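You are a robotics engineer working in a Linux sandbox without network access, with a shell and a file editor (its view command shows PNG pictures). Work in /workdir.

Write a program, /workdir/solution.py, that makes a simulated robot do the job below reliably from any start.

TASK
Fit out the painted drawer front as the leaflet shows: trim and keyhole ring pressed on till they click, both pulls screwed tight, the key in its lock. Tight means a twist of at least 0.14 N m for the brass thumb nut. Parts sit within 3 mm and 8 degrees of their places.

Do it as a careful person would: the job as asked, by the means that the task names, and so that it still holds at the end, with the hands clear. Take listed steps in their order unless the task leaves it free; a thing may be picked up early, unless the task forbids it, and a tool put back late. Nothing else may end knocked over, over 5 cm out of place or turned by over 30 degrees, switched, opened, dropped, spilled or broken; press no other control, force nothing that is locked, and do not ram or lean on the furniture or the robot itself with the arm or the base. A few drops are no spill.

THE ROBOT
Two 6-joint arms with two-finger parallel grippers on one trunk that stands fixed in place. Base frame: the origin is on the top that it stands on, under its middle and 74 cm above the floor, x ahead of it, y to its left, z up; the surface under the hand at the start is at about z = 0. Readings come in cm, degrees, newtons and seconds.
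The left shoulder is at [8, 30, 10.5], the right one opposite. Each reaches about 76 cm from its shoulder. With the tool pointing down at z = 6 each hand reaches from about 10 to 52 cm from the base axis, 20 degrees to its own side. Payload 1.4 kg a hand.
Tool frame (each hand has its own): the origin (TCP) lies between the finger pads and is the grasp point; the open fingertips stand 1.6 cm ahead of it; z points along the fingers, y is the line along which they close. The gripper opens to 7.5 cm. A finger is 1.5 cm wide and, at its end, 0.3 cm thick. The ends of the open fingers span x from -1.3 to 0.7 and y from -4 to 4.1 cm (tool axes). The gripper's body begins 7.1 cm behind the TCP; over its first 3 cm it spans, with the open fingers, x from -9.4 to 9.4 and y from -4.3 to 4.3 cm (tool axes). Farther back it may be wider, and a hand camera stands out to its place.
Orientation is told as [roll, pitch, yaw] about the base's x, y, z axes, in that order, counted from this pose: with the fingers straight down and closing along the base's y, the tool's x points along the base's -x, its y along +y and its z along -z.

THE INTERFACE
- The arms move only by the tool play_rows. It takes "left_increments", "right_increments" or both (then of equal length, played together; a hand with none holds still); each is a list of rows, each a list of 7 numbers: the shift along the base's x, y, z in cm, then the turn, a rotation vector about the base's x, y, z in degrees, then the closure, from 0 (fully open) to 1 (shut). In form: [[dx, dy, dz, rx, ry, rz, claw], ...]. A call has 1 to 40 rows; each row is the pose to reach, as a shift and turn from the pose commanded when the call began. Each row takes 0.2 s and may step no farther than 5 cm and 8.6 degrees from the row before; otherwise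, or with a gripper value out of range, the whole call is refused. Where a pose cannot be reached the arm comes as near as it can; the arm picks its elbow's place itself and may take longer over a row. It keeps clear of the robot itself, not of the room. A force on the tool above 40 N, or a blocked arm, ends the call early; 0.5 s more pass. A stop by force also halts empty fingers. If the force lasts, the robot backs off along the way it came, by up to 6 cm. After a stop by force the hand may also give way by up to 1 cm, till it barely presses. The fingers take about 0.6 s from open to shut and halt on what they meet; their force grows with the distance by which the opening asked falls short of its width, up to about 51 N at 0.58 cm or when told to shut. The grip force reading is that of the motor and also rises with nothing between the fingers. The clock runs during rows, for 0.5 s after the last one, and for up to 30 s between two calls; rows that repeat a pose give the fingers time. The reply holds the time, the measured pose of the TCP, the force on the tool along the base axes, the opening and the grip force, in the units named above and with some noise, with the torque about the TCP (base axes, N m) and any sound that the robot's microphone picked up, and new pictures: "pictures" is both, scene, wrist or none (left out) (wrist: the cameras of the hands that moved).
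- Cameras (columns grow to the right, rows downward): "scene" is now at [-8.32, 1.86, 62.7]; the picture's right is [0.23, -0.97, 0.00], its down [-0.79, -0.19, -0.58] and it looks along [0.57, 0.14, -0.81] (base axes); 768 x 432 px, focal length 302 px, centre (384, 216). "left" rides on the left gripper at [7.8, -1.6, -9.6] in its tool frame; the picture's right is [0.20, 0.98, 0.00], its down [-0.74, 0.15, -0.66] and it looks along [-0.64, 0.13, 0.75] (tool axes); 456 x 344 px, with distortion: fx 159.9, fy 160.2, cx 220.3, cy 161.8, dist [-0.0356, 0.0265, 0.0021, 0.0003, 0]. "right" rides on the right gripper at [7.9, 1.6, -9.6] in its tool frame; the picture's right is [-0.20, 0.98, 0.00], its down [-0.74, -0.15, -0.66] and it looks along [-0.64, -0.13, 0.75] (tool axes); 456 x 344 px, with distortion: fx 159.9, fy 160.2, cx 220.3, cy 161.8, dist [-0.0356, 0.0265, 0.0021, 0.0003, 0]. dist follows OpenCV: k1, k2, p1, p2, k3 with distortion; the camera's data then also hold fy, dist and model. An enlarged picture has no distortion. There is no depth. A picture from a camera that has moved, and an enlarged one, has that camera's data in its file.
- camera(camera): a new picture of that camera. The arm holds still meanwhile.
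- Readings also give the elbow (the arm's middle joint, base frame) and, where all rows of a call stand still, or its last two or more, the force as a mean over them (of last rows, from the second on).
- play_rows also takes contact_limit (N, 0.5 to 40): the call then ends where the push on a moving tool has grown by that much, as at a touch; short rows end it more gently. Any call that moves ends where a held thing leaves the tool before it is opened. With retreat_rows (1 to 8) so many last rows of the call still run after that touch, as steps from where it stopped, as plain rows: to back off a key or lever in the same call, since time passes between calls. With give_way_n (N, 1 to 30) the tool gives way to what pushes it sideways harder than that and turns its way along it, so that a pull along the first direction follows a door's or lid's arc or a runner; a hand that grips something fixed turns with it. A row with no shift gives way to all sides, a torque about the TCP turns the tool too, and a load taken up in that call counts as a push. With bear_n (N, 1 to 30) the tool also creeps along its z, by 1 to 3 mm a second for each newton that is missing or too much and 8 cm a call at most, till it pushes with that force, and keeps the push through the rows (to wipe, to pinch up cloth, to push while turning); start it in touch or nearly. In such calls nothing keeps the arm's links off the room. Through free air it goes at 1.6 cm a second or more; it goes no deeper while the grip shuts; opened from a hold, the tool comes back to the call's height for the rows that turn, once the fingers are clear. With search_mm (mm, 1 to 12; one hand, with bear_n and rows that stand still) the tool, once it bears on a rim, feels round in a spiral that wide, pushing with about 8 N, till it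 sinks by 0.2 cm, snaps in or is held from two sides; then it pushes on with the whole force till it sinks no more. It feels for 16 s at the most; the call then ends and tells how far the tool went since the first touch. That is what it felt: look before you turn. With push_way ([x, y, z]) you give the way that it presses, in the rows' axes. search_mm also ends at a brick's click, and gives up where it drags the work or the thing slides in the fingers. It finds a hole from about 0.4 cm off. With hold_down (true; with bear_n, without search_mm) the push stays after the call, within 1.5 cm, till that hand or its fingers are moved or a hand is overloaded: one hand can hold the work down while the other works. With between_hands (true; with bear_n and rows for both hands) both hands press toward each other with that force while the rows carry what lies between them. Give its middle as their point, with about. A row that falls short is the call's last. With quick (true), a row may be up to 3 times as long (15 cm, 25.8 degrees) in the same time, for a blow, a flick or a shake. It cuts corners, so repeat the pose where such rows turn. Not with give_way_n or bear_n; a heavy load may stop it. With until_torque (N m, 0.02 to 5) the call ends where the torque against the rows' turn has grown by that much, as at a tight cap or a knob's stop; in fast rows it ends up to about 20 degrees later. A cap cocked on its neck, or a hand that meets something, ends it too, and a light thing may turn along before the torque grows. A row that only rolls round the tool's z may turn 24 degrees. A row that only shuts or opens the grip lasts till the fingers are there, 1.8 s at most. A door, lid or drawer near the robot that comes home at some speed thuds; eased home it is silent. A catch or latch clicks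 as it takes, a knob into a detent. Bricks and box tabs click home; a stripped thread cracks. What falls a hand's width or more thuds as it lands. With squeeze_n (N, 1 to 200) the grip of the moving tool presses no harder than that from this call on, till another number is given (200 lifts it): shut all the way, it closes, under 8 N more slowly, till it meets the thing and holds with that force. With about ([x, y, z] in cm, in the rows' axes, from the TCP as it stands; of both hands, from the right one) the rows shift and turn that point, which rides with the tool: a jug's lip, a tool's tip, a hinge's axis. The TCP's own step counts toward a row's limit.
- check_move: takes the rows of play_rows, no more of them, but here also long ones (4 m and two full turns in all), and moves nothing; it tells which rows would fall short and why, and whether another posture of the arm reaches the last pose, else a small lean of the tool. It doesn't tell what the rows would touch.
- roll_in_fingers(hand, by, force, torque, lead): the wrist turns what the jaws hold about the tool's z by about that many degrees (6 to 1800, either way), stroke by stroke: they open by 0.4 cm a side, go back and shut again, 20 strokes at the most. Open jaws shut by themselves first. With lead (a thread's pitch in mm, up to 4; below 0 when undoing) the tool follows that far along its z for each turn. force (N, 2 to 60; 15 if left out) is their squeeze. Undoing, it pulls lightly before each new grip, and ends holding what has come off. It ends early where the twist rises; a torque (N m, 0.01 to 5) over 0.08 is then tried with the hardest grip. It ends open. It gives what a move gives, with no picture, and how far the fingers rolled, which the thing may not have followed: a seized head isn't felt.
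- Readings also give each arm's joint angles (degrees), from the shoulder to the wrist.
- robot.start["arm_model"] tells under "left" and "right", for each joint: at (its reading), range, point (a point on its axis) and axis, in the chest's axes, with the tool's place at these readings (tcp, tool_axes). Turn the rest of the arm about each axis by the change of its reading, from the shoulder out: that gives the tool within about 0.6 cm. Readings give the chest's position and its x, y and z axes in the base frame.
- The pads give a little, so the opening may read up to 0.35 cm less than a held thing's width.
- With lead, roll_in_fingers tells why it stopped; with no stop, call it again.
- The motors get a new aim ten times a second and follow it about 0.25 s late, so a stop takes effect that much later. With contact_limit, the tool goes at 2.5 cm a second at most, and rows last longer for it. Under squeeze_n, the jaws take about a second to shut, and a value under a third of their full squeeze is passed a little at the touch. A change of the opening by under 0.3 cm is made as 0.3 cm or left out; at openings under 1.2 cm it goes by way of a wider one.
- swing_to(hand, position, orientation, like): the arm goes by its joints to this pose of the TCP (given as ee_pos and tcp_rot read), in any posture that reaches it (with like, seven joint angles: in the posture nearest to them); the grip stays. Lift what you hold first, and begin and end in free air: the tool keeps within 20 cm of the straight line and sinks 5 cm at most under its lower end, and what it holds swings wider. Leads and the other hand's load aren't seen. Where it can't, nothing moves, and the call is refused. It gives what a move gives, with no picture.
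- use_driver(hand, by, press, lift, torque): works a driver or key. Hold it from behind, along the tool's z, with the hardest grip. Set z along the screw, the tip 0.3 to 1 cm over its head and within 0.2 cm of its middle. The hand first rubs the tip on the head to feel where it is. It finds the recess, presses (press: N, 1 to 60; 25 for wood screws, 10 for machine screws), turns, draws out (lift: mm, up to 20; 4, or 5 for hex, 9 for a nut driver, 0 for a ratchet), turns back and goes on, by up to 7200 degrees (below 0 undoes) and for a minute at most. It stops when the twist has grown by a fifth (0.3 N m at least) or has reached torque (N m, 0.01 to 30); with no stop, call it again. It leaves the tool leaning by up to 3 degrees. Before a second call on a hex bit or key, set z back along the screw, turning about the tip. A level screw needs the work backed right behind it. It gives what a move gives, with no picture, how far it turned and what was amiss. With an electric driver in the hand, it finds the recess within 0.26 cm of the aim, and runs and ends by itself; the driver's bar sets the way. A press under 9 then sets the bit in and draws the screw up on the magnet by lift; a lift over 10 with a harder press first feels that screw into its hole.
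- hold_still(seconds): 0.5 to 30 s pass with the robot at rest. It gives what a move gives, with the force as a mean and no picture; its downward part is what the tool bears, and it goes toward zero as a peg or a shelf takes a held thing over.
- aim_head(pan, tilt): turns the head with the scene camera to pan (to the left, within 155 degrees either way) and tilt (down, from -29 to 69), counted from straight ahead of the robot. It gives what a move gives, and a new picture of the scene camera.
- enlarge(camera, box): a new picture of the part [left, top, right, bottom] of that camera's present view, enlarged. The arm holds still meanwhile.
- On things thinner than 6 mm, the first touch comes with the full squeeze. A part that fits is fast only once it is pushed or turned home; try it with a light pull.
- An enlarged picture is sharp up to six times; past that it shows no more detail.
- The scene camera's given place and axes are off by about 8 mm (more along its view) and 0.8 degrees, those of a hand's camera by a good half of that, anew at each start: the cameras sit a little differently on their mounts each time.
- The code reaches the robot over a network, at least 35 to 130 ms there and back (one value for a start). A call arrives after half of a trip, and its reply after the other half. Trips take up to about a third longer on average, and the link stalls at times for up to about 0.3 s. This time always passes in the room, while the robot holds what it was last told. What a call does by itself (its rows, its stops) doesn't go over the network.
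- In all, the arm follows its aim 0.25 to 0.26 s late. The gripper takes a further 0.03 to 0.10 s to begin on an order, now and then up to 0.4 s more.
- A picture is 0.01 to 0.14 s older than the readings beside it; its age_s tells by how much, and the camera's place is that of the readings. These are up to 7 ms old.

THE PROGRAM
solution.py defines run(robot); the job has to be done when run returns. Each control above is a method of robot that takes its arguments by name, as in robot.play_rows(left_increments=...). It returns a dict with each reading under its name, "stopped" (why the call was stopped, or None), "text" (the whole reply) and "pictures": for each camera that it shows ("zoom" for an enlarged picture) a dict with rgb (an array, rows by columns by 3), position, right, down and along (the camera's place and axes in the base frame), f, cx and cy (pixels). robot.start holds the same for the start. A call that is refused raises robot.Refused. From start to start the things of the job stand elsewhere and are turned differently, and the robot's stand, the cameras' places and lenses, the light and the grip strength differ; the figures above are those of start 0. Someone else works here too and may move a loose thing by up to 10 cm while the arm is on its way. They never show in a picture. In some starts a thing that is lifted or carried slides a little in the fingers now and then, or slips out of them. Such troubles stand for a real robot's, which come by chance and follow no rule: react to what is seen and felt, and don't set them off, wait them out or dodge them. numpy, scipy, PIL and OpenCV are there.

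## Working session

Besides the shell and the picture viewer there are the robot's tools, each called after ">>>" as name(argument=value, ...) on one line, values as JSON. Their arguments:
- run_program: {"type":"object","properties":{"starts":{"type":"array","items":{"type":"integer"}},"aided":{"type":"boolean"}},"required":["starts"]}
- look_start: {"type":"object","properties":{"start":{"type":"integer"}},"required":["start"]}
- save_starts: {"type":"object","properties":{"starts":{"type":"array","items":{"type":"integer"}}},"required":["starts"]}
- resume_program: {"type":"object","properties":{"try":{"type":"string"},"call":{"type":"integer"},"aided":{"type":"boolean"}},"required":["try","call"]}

Start 0 reads:
t: 0.0
left_ee_pos: [39.85, 29.62, 11.23]
left_tcp_rot: [-0.4, 0.9, 0.0]
left_contact_force: [0.1, -0.6, 0.2]
left_moment: [-0.02, 0.0, 0.0]
left_finger_gap: 7.5
left_grasp_force: 0.1
left_joint angles: [0.4, 25.6, 0.0, 76.2, 79.1, 89.6, 0.4]
left_elbow: [19.39, 29.9, 34.3]
right_ee_pos: [39.79, -29.67, 11.92]
right_tcp_rot: [0.2, 1.9, -0.1]
right_contact_force: [-0.5, -0.4, -0.5]
right_moment: [-0.03, -0.04, -0.01]
right_finger_gap: 7.5
right_grasp_force: 0.1
right_joint angles: [0.4, 26.6, 0.0, 73.3, 82.0, 89.8, 0.5]
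right_elbow: [19.78, -29.93, 34.1]
chest position: [0.02, -0.0, 10.49]
chest axes: [[1.0, 0.0, 0.0], [0.0, 1.0, 0.0], [0.0, 0.0, 1.0]]
head pan, tilt: [13.6, 54.3]
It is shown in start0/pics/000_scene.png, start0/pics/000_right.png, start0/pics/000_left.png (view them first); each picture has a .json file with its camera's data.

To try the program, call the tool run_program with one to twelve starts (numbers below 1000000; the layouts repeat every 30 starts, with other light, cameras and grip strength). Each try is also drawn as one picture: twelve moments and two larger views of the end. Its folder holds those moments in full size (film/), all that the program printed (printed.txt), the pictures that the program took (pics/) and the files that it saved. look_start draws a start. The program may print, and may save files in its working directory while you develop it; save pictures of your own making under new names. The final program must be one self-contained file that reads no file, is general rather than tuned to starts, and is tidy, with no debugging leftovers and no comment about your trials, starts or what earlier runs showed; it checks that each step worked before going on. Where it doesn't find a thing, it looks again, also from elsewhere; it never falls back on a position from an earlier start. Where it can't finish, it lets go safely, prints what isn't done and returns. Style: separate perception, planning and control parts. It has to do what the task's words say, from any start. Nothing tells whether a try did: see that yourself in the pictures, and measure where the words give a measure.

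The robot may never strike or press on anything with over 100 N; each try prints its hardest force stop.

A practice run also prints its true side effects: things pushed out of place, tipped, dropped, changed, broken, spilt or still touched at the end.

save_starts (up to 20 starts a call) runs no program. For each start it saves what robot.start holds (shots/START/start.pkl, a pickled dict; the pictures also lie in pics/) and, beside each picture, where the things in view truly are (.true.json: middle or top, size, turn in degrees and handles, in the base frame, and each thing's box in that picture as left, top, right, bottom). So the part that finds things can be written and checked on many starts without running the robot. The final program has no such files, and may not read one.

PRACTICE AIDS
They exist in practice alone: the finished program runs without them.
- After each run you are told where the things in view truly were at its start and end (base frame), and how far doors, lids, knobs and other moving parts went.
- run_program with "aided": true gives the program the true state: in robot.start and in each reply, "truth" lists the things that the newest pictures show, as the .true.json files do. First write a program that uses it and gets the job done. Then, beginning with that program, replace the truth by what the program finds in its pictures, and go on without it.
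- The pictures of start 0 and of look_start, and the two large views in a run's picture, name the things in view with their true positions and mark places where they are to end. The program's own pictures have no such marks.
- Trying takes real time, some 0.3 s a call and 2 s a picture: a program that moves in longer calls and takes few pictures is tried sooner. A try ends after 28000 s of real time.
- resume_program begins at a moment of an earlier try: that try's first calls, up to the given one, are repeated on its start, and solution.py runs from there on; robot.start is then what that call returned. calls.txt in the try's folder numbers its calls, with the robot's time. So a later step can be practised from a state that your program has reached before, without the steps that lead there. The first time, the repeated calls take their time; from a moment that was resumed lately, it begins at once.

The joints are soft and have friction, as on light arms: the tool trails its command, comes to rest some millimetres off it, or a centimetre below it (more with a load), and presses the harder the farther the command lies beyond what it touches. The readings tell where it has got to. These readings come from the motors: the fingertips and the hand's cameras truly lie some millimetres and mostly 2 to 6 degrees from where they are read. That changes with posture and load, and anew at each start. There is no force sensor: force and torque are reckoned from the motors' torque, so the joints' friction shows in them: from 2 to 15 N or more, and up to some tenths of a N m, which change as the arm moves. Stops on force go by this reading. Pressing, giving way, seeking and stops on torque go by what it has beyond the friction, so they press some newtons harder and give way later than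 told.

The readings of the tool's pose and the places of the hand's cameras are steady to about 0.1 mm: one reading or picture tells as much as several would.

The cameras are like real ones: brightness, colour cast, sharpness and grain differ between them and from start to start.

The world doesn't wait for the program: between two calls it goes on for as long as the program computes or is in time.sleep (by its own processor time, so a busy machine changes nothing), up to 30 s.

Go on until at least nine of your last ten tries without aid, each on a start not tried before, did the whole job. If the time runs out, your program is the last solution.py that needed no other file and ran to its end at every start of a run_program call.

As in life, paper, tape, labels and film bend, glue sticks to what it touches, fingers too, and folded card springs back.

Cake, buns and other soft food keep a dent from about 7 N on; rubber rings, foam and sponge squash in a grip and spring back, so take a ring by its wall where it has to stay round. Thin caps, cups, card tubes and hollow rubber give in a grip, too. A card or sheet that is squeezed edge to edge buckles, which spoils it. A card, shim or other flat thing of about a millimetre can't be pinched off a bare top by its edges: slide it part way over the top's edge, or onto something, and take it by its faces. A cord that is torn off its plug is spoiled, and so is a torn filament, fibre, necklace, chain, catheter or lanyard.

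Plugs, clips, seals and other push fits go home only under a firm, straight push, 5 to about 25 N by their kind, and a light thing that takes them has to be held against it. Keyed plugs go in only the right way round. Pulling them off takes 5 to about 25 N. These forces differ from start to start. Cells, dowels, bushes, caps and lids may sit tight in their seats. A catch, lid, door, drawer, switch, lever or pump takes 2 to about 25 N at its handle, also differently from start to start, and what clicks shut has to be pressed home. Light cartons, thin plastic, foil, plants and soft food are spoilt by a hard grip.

```bash
cd /workdir; ls -laR . | head -50; cat start0/pics/*.json; python3 -c "import cv2, scipy, numpy; print(cv2.__version__, scipy.__version__, numpy.__version__)"; nproc; free -g
```

```text
.:
total 16
drwxr-xr-x  4 agent agent 4096 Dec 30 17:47 .
drwxr-xr-x 22 root  root  4096 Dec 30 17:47 ..
drwxr-xr-x  2 agent agent 4096 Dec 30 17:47 pics
drwxr-xr-x  3 agent agent 4096 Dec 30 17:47 start0

./pics:
total 8
drwxr-xr-x 2 agent agent 4096 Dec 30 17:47 .
drwxr-xr-x 4 agent agent 4096 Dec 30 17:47 ..

./start0:
total 12
drwxr-xr-x 3 agent agent 4096 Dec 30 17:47 .
drwxr-xr-x 4 agent agent 4096 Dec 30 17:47 ..
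drwxr-xr-x 2 agent agent 4096 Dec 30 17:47 pics

./start0/pics:
total 908
drwxr-xr-x 2 agent agent   4096 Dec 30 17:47 .
drwxr-xr-x 3 agent agent   4096 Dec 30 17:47 ..
-rw-r--r-- 1 agent agent    272 Jan  1  1970 000_left.json
-rw-r--r-- 1 agent agent 235111 Jan  1  1970 000_left.png
-rw-r--r-- 1 agent agent    273 Jan  1  1970 000_right.json
-rw-r--r-- 1 agent agent 210287 Jan  1  1970 000_right.png
-rw-r--r-- 1 agent agent    192 Jan  1  1970 000_scene.json
-rw-r--r-- 1 agent agent 458367 Jan  1  1970 000_scene.png
{"position": [32.22, 28.04, 21.01], "right": [-0.203, 0.9792, -0.0032], "down": [0.7488, 0.1572, 0.6439], "along": [0.631, 0.1283, -0.7651], "f": 159.9, "cx": 220.3, "cy": 161.8, "fy": 160.2, "dist": [-0.0356, 0.0265, 0.0021, 0.0003, 0], "model": "radial", "age_s": 0.042}{"position": [32.33, -28.03, 21.79], "right": [0.2051, 0.9788, -0.003], "down": [0.76, -0.1574, 0.6306], "along": [0.6167, -0.1316, -0.7761], "f": 159.9, "cx": 220.3, "cy": 161.8, "fy": 160.2, "dist": [-0.0356, 0.0265, 0.0021, 0.0003, 0], "model": "radial", "age_s": 0.038}{"position": [-8.32, 1.86, 62.7], "right": [0.2346, -0.9721, 0.0], "down": [-0.7891, -0.1904, -0.5841], "along": [0.5678, 0.137, -0.8117], "f": 301.9, "cx": 384.0, "cy": 216.0, "age_s": 0.019}4.12.0 1.16.1 2.3.5
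2
               total        used        free      shared  buff/cache   available
Mem:               3           0           3           0           0           3
Swap:              0           0           0
```

View /workdir/start0/pics/000_scene.png

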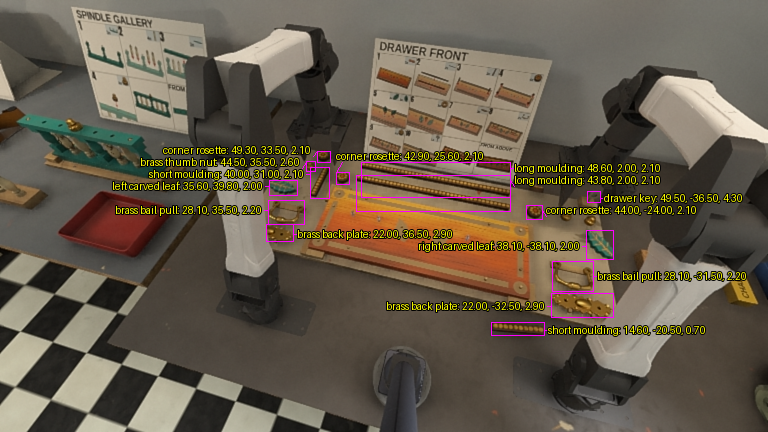

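View /workdir/start0/pics/000_right.png

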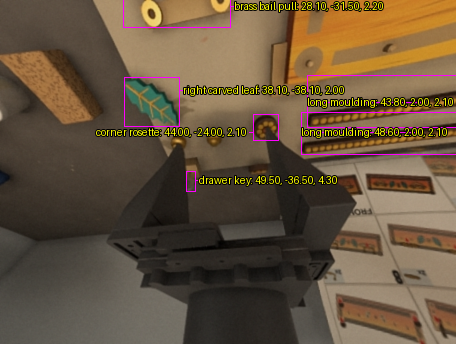

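View /workdir/start0/pics/000_left.png

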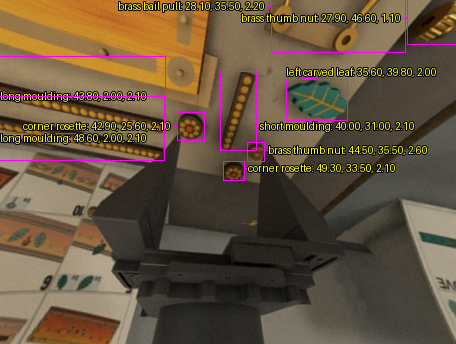

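>>> save_starts(starts=[0,1,2,3,4,5,6,7,8,9,10,11,12,13,14,15,16,17,18,19])

```text
shots/0: start.pkl, pics/000_scene.true.json, pics/000_right.true.json, pics/000_left.true.json
shots/1: start.pkl, pics/000_scene.true.json, pics/000_right.true.json, pics/000_left.true.json
shots/2: start.pkl, pics/000_scene.true.json, pics/000_right.true.json, pics/000_left.true.json
shots/3: start.pkl, pics/000_scene.true.json, pics/000_right.true.json, pics/000_left.true.json
shots/4: start.pkl, pics/000_scene.true.json, pics/000_right.true.json, pics/000_left.true.json
shots/5: start.pkl, pics/000_scene.true.json, pics/000_right.true.json, pics/000_left.true.json
shots/6: start.pkl, pics/000_scene.true.json, pics/000_right.true.json, pics/000_left.true.json
shots/7: start.pkl, pics/000_scene.true.json, pics/000_right.true.json, pics/000_left.true.json
shots/8: start.pkl, pics/000_scene.true.json, pics/000_right.true.json, pics/000_left.true.json
shots/9: start.pkl, pics/000_scene.true.json, pics/000_right.true.json, pics/000_left.true.json
shots/10: start.pkl, pics/000_scene.true.json, pics/000_right.true.json, pics/000_left.true.json
shots/11: start.pkl, pics/000_scene.true.json, pics/000_right.true.json, pics/000_left.true.json
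shots/12: start.pkl, pics/000_scene.true.json, pics/000_right.true.json, pics/000_left.true.json
shots/13: start.pkl, pics/000_scene.true.json, pics/000_right.true.json, pics/000_left.true.json
shots/14: start.pkl, pics/000_scene.true.json, pics/000_right.true.json, pics/000_left.true.json
shots/15: start.pkl, pics/000_scene.true.json, pics/000_right.true.json, pics/000_left.true.json
shots/16: start.pkl, pics/000_scene.true.json, pics/000_right.true.json, pics/000_left.true.json
shots/17: start.pkl, pics/000_scene.true.json, pics/000_right.true.json, pics/000_left.true.json
shots/18: start.pkl, pics/000_scene.true.json, pics/000_right.true.json, pics/000_left.true.json
shots/19: start.pkl, pics/000_scene.true.json, pics/000_right.true.json, pics/000_left.true.json
```

>>> look_start(start=1)

```text
t: 0.0
left_ee_pos: [23.78, 60.92, 11.01]
left_tcp_rot: [1.0, -0.3, 0.4]
left_contact_force: [0.8, -0.3, 0.6]
left_moment: [-0.02, 0.01, -0.04]
left_finger_gap: 7.5
left_grasp_force: 0.1
left_joint angles: [-54.2, 23.3, 0.0, 79.8, 76.0, 90.4, -53.8]
left_elbow: [13.32, 40.1, 34.8]
right_ee_pos: [39.89, -29.63, 11.88]
right_tcp_rot: [0.3, 1.6, 0.1]
right_contact_force: [0.8, 0.6, 0.5]
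right_moment: [-0.01, -0.01, -0.01]
right_finger_gap: 7.5
right_grasp_force: 0.0
right_joint angles: [0.5, 26.6, 0.0, 73.4, 81.7, 89.7, 0.4]
right_elbow: [19.81, -29.93, 34.11]
chest position: [-0.02, 0.01, 10.5]
chest axes: [[1.0, 0.0, 0.0], [0.0, 1.0, 0.0], [0.0, 0.0, 1.0]]
head pan, tilt: [15.3, 57.7]
pictures: runs/002_start1/pics/000_scene.png, runs/002_start1/pics/000_right.png, runs/002_start1/pics/000_left.png
```

```bash
cd /workdir; cat shots/0/pics/000_scene.true.json; echo; cat shots/0/pics/000_left.true.json; echo;  cat shots/0/pics/000_right.true.json; echo; python3 -c "
import pickle
d=pickle.load(open('shots/0/start.pkl','rb'))
for k,v in d.items():
    if k=='pictures':
        for c,p in v.items(): print(c,{a:(b if a!='rgb' else b.shape) for a,b in p.items()})
    else: print(k,repr(v))
"; ls -R shots/0 runs
```

```text
{"time_s": 0.0, "things": [{"name": "brass back plate", "centre": [22.0, 36.5, 2.9], "size": [12.0, 3.8, 1.4], "yaw": -90.0, "tilt": 0, "foot_top_z": [2.2, 3.7], "box": [266, 224, 293, 241]}, {"name": "brass bail pull", "centre": [28.1, 35.5, 2.2], "size": [8.7, 5.9, 1.6], "yaw": -90.0, "tilt": 0, "foot_top_z": [1.4, 3.0], "box": [268, 200, 304, 224]}, {"name": "brass back plate", "centre": [22.0, -32.5, 2.9], "size": [12.0, 3.8, 1.4], "yaw": -90.0, "tilt": 0, "foot_top_z": [2.2, 3.7], "box": [551, 293, 613, 317]}, {"name": "brass bail pull", "centre": [28.1, -31.5, 2.2], "size": [8.7, 5.9, 1.6], "yaw": -90.0, "tilt": 0, "foot_top_z": [1.4, 3.0], "box": [552, 261, 593, 291]}, {"name": "drawer key", "centre": [49.5, -36.5, 4.3], "size": [2.4, 0.5, 5.8], "yaw": -90.0, "tilt": 0, "foot_top_z": [1.4, 7.2], "box": [587, 191, 600, 202]}, {"name": "long moulding", "centre": [43.8, 2.0, 2.1], "size": [40.0, 1.6, 1.4], "yaw": -90.0, "tilt": 0,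 "foot_top_z": [1.4, 2.8], "box": [356, 175, 510, 211]}, {"name": "short moulding", "centre": [40.0, 31.0, 2.1], "size": [1.6, 10.0, 1.4], "yaw": -90.0, "tilt": 0, "foot_top_z": [1.4, 2.8], "box": [310, 167, 329, 198]}, {"name": "left carved leaf", "centre": [35.6, 39.8, 2.0], "size": [4.1, 6.7, 1.3], "yaw": 154.0, "tilt": 0, "foot_top_z": [1.4, 2.7], "box": [269, 180, 297, 195]}, {"name": "corner rosette", "centre": [42.9, 25.6, 2.1], "size": [3.4, 3.4, 1.4], "yaw": 111.0, "tilt": 0, "foot_top_z": [1.4, 2.9], "box": [336, 172, 349, 184]}, {"name": "corner rosette", "centre": [49.3, 33.5, 2.1], "size": [3.4, 3.4, 1.4], "yaw": -90.0, "tilt": 0, "foot_top_z": [1.4, 2.9], "box": [317, 151, 330, 162]}, {"name": "brass thumb nut", "centre": [44.5, 35.5, 2.6], "size": [2.2, 2.2, 2.4], "yaw": 90.0, "tilt": 0, "foot_top_z": [1.4, 3.8], "box": [306, 161, 315, 171]}, {"name": "brass thumb nut", "centre": [27.9, 46.6, 1.1], "size": [2.2, 2.2, 2.4], "yaw": 173.0, "tilt": 90, "foot_top_z": [-0.3, 2.4]}, {"name": "long moulding", "centre": [48.6, 2.0, 2.1], "size": [40.0, 1.6, 1.4], "yaw": -90.0, "tilt": 0, "foot_top_z": [1.4, 2.8], "box": [361, 162, 510, 197]}, {"name": "short moulding", "centre": [14.6, -20.5, 0.7], "size": [1.6, 10.0, 1.4], "yaw": -170.0, "tilt": 0, "foot_top_z": [0.0, 1.4], "box": [491, 322, 544, 335]}, {"name": "right carved leaf", "centre": [38.1, -38.1, 2.0], "size": [4.1, 6.7, 1.3], "yaw": -33.0, "tilt": 0, "foot_top_z": [1.4, 2.7], "box": [586, 230, 613, 259]}, {"name": "corner rosette", "centre": [44.0, -24.0, 2.1], "size": [3.4, 3.4, 1.4], "yaw": 53.0, "tilt": 0, "foot_top_z": [1.4, 2.9], "box": [526, 205, 542, 219]}]}
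{"time_s": 0.0, "things": [{"name": "brass back plate", "centre": [22.0, 36.5, 2.9], "size": [12.0, 3.8, 1.4], "yaw": -90.0, "tilt": 0, "foot_top_z": [2.2, 3.7]}, {"name": "brass bail pull", "centre": [28.1, 35.5, 2.2], "size": [8.7, 5.9, 1.6], "yaw": -90.0, "tilt": 0, "foot_top_z": [1.4, 3.0], "box": [271, -70, 405, 52]}, {"name": "brass back plate", "centre": [22.0, -32.5, 2.9], "size": [12.0, 3.8, 1.4], "yaw": -90.0, "tilt": 0, "foot_top_z": [2.2, 3.7]}, {"name": "brass bail pull", "centre": [28.1, -31.5, 2.2], "size": [8.7, 5.9, 1.6], "yaw": -90.0, "tilt": 0, "foot_top_z": [1.4, 3.0]}, {"name": "drawer key", "centre": [49.5, -36.5, 4.3], "size": [2.4, 0.5, 5.8], "yaw": -90.0, "tilt": 0, "foot_top_z": [1.4, 7.2]}, {"name": "long moulding", "centre": [43.8, 2.0, 2.1], "size": [40.0, 1.6, 1.4], "yaw": -90.0, "tilt": 0, "foot_top_z": [1.4, 2.8], "box": [-102, 56, 165, 133]}, {"name": "short moulding", "centre": [40.0, 31.0, 2.1], "size": [1.6, 10.0, 1.4], "yaw": -90.0, "tilt": 0, "foot_top_z": [1.4, 2.8], "box": [220, 71, 256, 150]}, {"name": "left carved leaf", "centre": [35.6, 39.8, 2.0], "size": [4.1, 6.7, 1.3], "yaw": 154.0, "tilt": 0, "foot_top_z": [1.4, 2.7], "box": [286, 79, 347, 120]}, {"name": "corner rosette", "centre": [42.9, 25.6, 2.1], "size": [3.4, 3.4, 1.4], "yaw": 111.0, "tilt": 0, "foot_top_z": [1.4, 2.9], "box": [177, 112, 204, 140]}, {"name": "corner rosette", "centre": [49.3, 33.5, 2.1], "size": [3.4, 3.4, 1.4], "yaw": -90.0, "tilt": 0, "foot_top_z": [1.4, 2.9], "box": [223, 161, 244, 180]}, {"name": "brass thumb nut", "centre": [44.5, 35.5, 2.6], "size": [2.2, 2.2, 2.4], "yaw": 90.0, "tilt": 0, "foot_top_z": [1.4, 3.8], "box": [247, 142, 264, 161]}, {"name": "brass thumb nut", "centre": [27.9, 46.6, 1.1], "size": [2.2, 2.2, 2.4], "yaw": 173.0, "tilt":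 90, "foot_top_z": [-0.3, 2.4], "box": [407, -2, 469, 44]}, {"name": "long moulding", "centre": [48.6, 2.0, 2.1], "size": [40.0, 1.6, 1.4], "yaw": -90.0, "tilt": 0, "foot_top_z": [1.4, 2.8], "box": [-95, 96, 164, 160]}, {"name": "short moulding", "centre": [14.6, -20.5, 0.7], "size": [1.6, 10.0, 1.4], "yaw": -170.0, "tilt": 0, "foot_top_z": [0.0, 1.4]}, {"name": "right carved leaf", "centre": [38.1, -38.1, 2.0], "size": [4.1, 6.7, 1.3], "yaw": -33.0, "tilt": 0, "foot_top_z": [1.4, 2.7]}, {"name": "corner rosette", "centre": [44.0, -24.0, 2.1], "size": [3.4, 3.4, 1.4], "yaw": 53.0, "tilt": 0, "foot_top_z": [1.4, 2.9]}]}
{"time_s": 0.0, "things": [{"name": "brass back plate", "centre": [22.0, 36.5, 2.9], "size": [12.0, 3.8, 1.4], "yaw": -90.0, "tilt": 0, "foot_top_z": [2.2, 3.7]}, {"name": "brass bail pull", "centre": [28.1, 35.5, 2.2], "size": [8.7, 5.9, 1.6], "yaw": -90.0, "tilt": 0, "foot_top_z": [1.4, 3.0]}, {"name": "brass back plate", "centre": [22.0, -32.5, 2.9], "size": [12.0, 3.8, 1.4], "yaw": -90.0, "tilt": 0, "foot_top_z": [2.2, 3.7]}, {"name": "brass bail pull", "centre": [28.1, -31.5, 2.2], "size": [8.7, 5.9, 1.6], "yaw": -90.0, "tilt": 0, "foot_top_z": [1.4, 3.0], "box": [123, -55, 230, 27]}, {"name": "drawer key", "centre": [49.5, -36.5, 4.3], "size": [2.4, 0.5, 5.8], "yaw": -90.0, "tilt": 0, "foot_top_z": [1.4, 7.2], "box": [186, 171, 195, 191]}, {"name": "long moulding", "centre": [43.8, 2.0, 2.1], "size": [40.0, 1.6, 1.4], "yaw": -90.0, "tilt": 0, "foot_top_z": [1.4, 2.8], "box": [307, 75, 540, 127]}, {"name": "short moulding", "centre": [40.0, 31.0, 2.1], "size": [1.6, 10.0, 1.4], "yaw": -90.0, "tilt": 0, "foot_top_z": [1.4, 2.8]}, {"name": "left carved leaf", "centre": [35.6, 39.8, 2.0], "size": [4.1, 6.7, 1.3], "yaw": 154.0, "tilt": 0, "foot_top_z": [1.4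, 2.7]}, {"name": "corner rosette", "centre": [42.9, 25.6, 2.1], "size": [3.4, 3.4, 1.4], "yaw": 111.0, "tilt": 0, "foot_top_z": [1.4, 2.9]}, {"name": "corner rosette", "centre": [49.3, 33.5, 2.1], "size": [3.4, 3.4, 1.4], "yaw": -90.0, "tilt": 0, "foot_top_z": [1.4, 2.9]}, {"name": "brass thumb nut", "centre": [44.5, 35.5, 2.6], "size": [2.2, 2.2, 2.4], "yaw": 90.0, "tilt": 0, "foot_top_z": [1.4, 3.8]}, {"name": "brass thumb nut", "centre": [27.9, 46.6, 1.1], "size": [2.2, 2.2, 2.4], "yaw": 173.0, "tilt": 90, "foot_top_z": [-0.3, 2.4]}, {"name": "long moulding", "centre": [48.6, 2.0, 2.1], "size": [40.0, 1.6, 1.4], "yaw": -90.0, "tilt": 0, "foot_top_z": [1.4, 2.8], "box": [301, 112, 535, 154]}, {"name": "short moulding", "centre": [14.6, -20.5, 0.7], "size": [1.6, 10.0, 1.4], "yaw": -170.0, "tilt": 0, "foot_top_z": [0.0, 1.4]}, {"name": "right carved leaf", "centre": [38.1, -38.1, 2.0], "size": [4.1, 6.7, 1.3], "yaw": -33.0, "tilt": 0, "foot_top_z": [1.4, 2.7], "box": [124, 77, 179, 126]}, {"name": "corner rosette", "centre": [44.0, -24.0, 2.1], "size": [3.4, 3.4, 1.4], "yaw": 53.0, "tilt": 0, "foot_top_z": [1.4, 2.9], "box": [253, 114, 278, 140]}]}
stopped None
text 't: 0.0\nleft_ee_pos: [39.85, 29.62, 11.23]\nleft_tcp_rot: [-0.4, 0.9, 0.0]\nleft_contact_force: [0.1, -0.6, 0.2]\nleft_moment: [-0.02, 0.0, 0.0]\nleft_finger_gap: 7.5\nleft_grasp_force: 0.1\nleft_joint angles: [0.4, 25.6, 0.0, 76.2, 79.1, 89.6, 0.4]\nleft_elbow: [19.39, 29.9, 34.3]\nright_ee_pos: [39.79, -29.67, 11.92]\nright_tcp_rot: [0.2, 1.9, -0.1]\nright_contact_force: [-0.5, -0.4, -0.5]\nright_moment: [-0.03, -0.04, -0.01]\nright_finger_gap: 7.5\nright_grasp_force: 0.1\nright_joint angles: [0.4, 26.6, 0.0, 73.3, 82.0, 89.8, 0.5]\nright_elbow: [19.78, -29.93, 34.1]\nchest position: [0.02, -0.0, 10.49]\nchest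 axes: [[1.0, 0.0, 0.0], [0.0, 1.0, 0.0], [0.0, 0.0, 1.0]]\nhead pan, tilt: [13.6, 54.3]'
t 0.0
left_ee_pos [39.85, 29.62, 11.23]
left_tcp_rot [-0.4, 0.9, 0.0]
left_contact_force [0.1, -0.6, 0.2]
left_moment [-0.02, 0.0, 0.0]
left_finger_gap 7.5
left_grasp_force 0.1
left_joint angles [0.4, 25.6, 0.0, 76.2, 79.1, 89.6, 0.4]
left_elbow [19.39, 29.9, 34.3]
right_ee_pos [39.79, -29.67, 11.92]
right_tcp_rot [0.2, 1.9, -0.1]
right_contact_force [-0.5, -0.4, -0.5]
right_moment [-0.03, -0.04, -0.01]
right_finger_gap 7.5
right_grasp_force 0.1
right_joint angles [0.4, 26.6, 0.0, 73.3, 82.0, 89.8, 0.5]
right_elbow [19.78, -29.93, 34.1]
chest position [0.02, -0.0, 10.49]
chest axes [[1.0, 0.0, 0.0], [0.0, 1.0, 0.0], [0.0, 0.0, 1.0]]
head pan, tilt [13.6, 54.3]
scene {'position': array([-8.32,  1.86, 62.7 ]), 'right': array([ 0.2346, -0.9721,  0.    ]), 'down': array([-0.7891, -0.1904, -0.5841]), 'along': array([ 0.5678,  0.137 , -0.8117]), 'f': 301.9, 'cx': 384.0, 'cy': 216.0, 'age_s': 0.019, 'rgb': (432, 768, 3)}
right {'position': array([ 32.33, -28.03,  21.79]), 'right': array([ 0.2051,  0.9788, -0.003 ]), 'down': array([ 0.76  , -0.1574,  0.6306]), 'along': array([ 0.6167, -0.1316, -0.7761]), 'f': 159.9, 'cx': 220.3, 'cy': 161.8, 'fy': 160.2, 'dist': array([-0.0356,  0.0265,  0.0021,  0.0003,  0.    ]), 'model': 'radial', 'age_s': 0.038, 'rgb': (344, 456, 3)}
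left {'position': array([32.22, 28.04, 21.01]), 'right': array([-0.203 ,  0.9792, -0.0032]), 'down': array([0.7488, 0.1572, 0.6439]), 'along': array([ 0.631 ,  0.1283, -0.7651]), 'f': 159.9, 'cx': 220.3, 'cy': 161.8, 'fy': 160.2, 'dist': array([-0.0356,  0.0265,  0.0021,  0.0003,  0.    ]), 'model': 'radial', 'age_s': 0.042, 'rgb': (344, 456, 3)}
arm_model {'left': {'at': [0.39, 25.6, 0.01, 76.17, 79.09, 89.58, 0.38], 'range': [[-148.0, 173.0], [-88.0, 118.0], [0.0, 0.0], [2.0, 175.0], [-88.0, 88.0], [2.0, 178.0], [-118.0, 118.0]], 'point': [[6.0, 30.0, -4.09], [8.0, 29.98, 0.0], [8.0, 29.98, 0.0], [19.41, 29.91, 23.81], [44.62, 29.73, 24.69], [48.45, 29.71, 17.23], [44.45, 29.71, 13.76]], 'axis': [[0.0, 0.0, -1.0], [0.0068, 1.0, 0.0], [0.0, 0.0, 0.0], [0.0068, 1.0, 0.0], [0.0068, 1.0, 0.0], [0.9999, -0.0068, -0.0151], [0.0152, 0.0073, 0.9999]], 'slides': [False, False, False, False, False, False, False], 'tcp': [39.85, 29.62, 0.73], 'tool_axes': [[-0.9999, 0.0001, 0.0152], [0.0, 1.0, -0.0073], [-0.0152, -0.0073, -0.9999]]}, 'right': {'at': [0.41, 26.65, 0.0, 73.28, 82.0, 89.79, 0.52], 'range': [[-148.0, 173.0], [-88.0, 118.0], [0.0, 0.0], [2.0, 175.0], [-88.0, 88.0], [2.0, 178.0], [-118.0, 118.0]], 'point': [[6.0, -30.0, -4.09], [8.0, -29.98, 0.0], [8.0, -29.98, 0.0], [19.84, -29.9, 23.6], [45.01, -29.72, 25.29], [48.71, -29.7, 17.76], [44.64, -29.71, 14.36]], 'axis': [[0.0, 0.0, 1.0], [-0.0071, 1.0, 0.0], [0.0, 0.0, 0.0], [-0.0071, 1.0, 0.0], [-0.0071, 1.0, 0.0], [-0.9994, -0.0071, 0.0336], [-0.0337, 0.0035, -0.9994]], 'slides': [False, False, False, False, False, False, False], 'tcp': [39.8, -29.66, 1.42], 'tool_axes': [[-0.9994, 0.0021, 0.0337], [0.0022, 1.0, 0.0034], [-0.0337, 0.0035, -0.9994]]}}
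runs:
002_start1

runs/002_start1:
pics

runs/002_start1/pics:
000_left.json
000_left.png
000_right.json
000_right.png
000_scene.json
000_scene.png

shots/0:
pics
start.pkl

shots/0/pics:
000_left.json
000_left.png
000_left.true.json
000_right.json
000_right.png
000_right.true.json
000_scene.json
000_scene.png
000_scene.true.json
```

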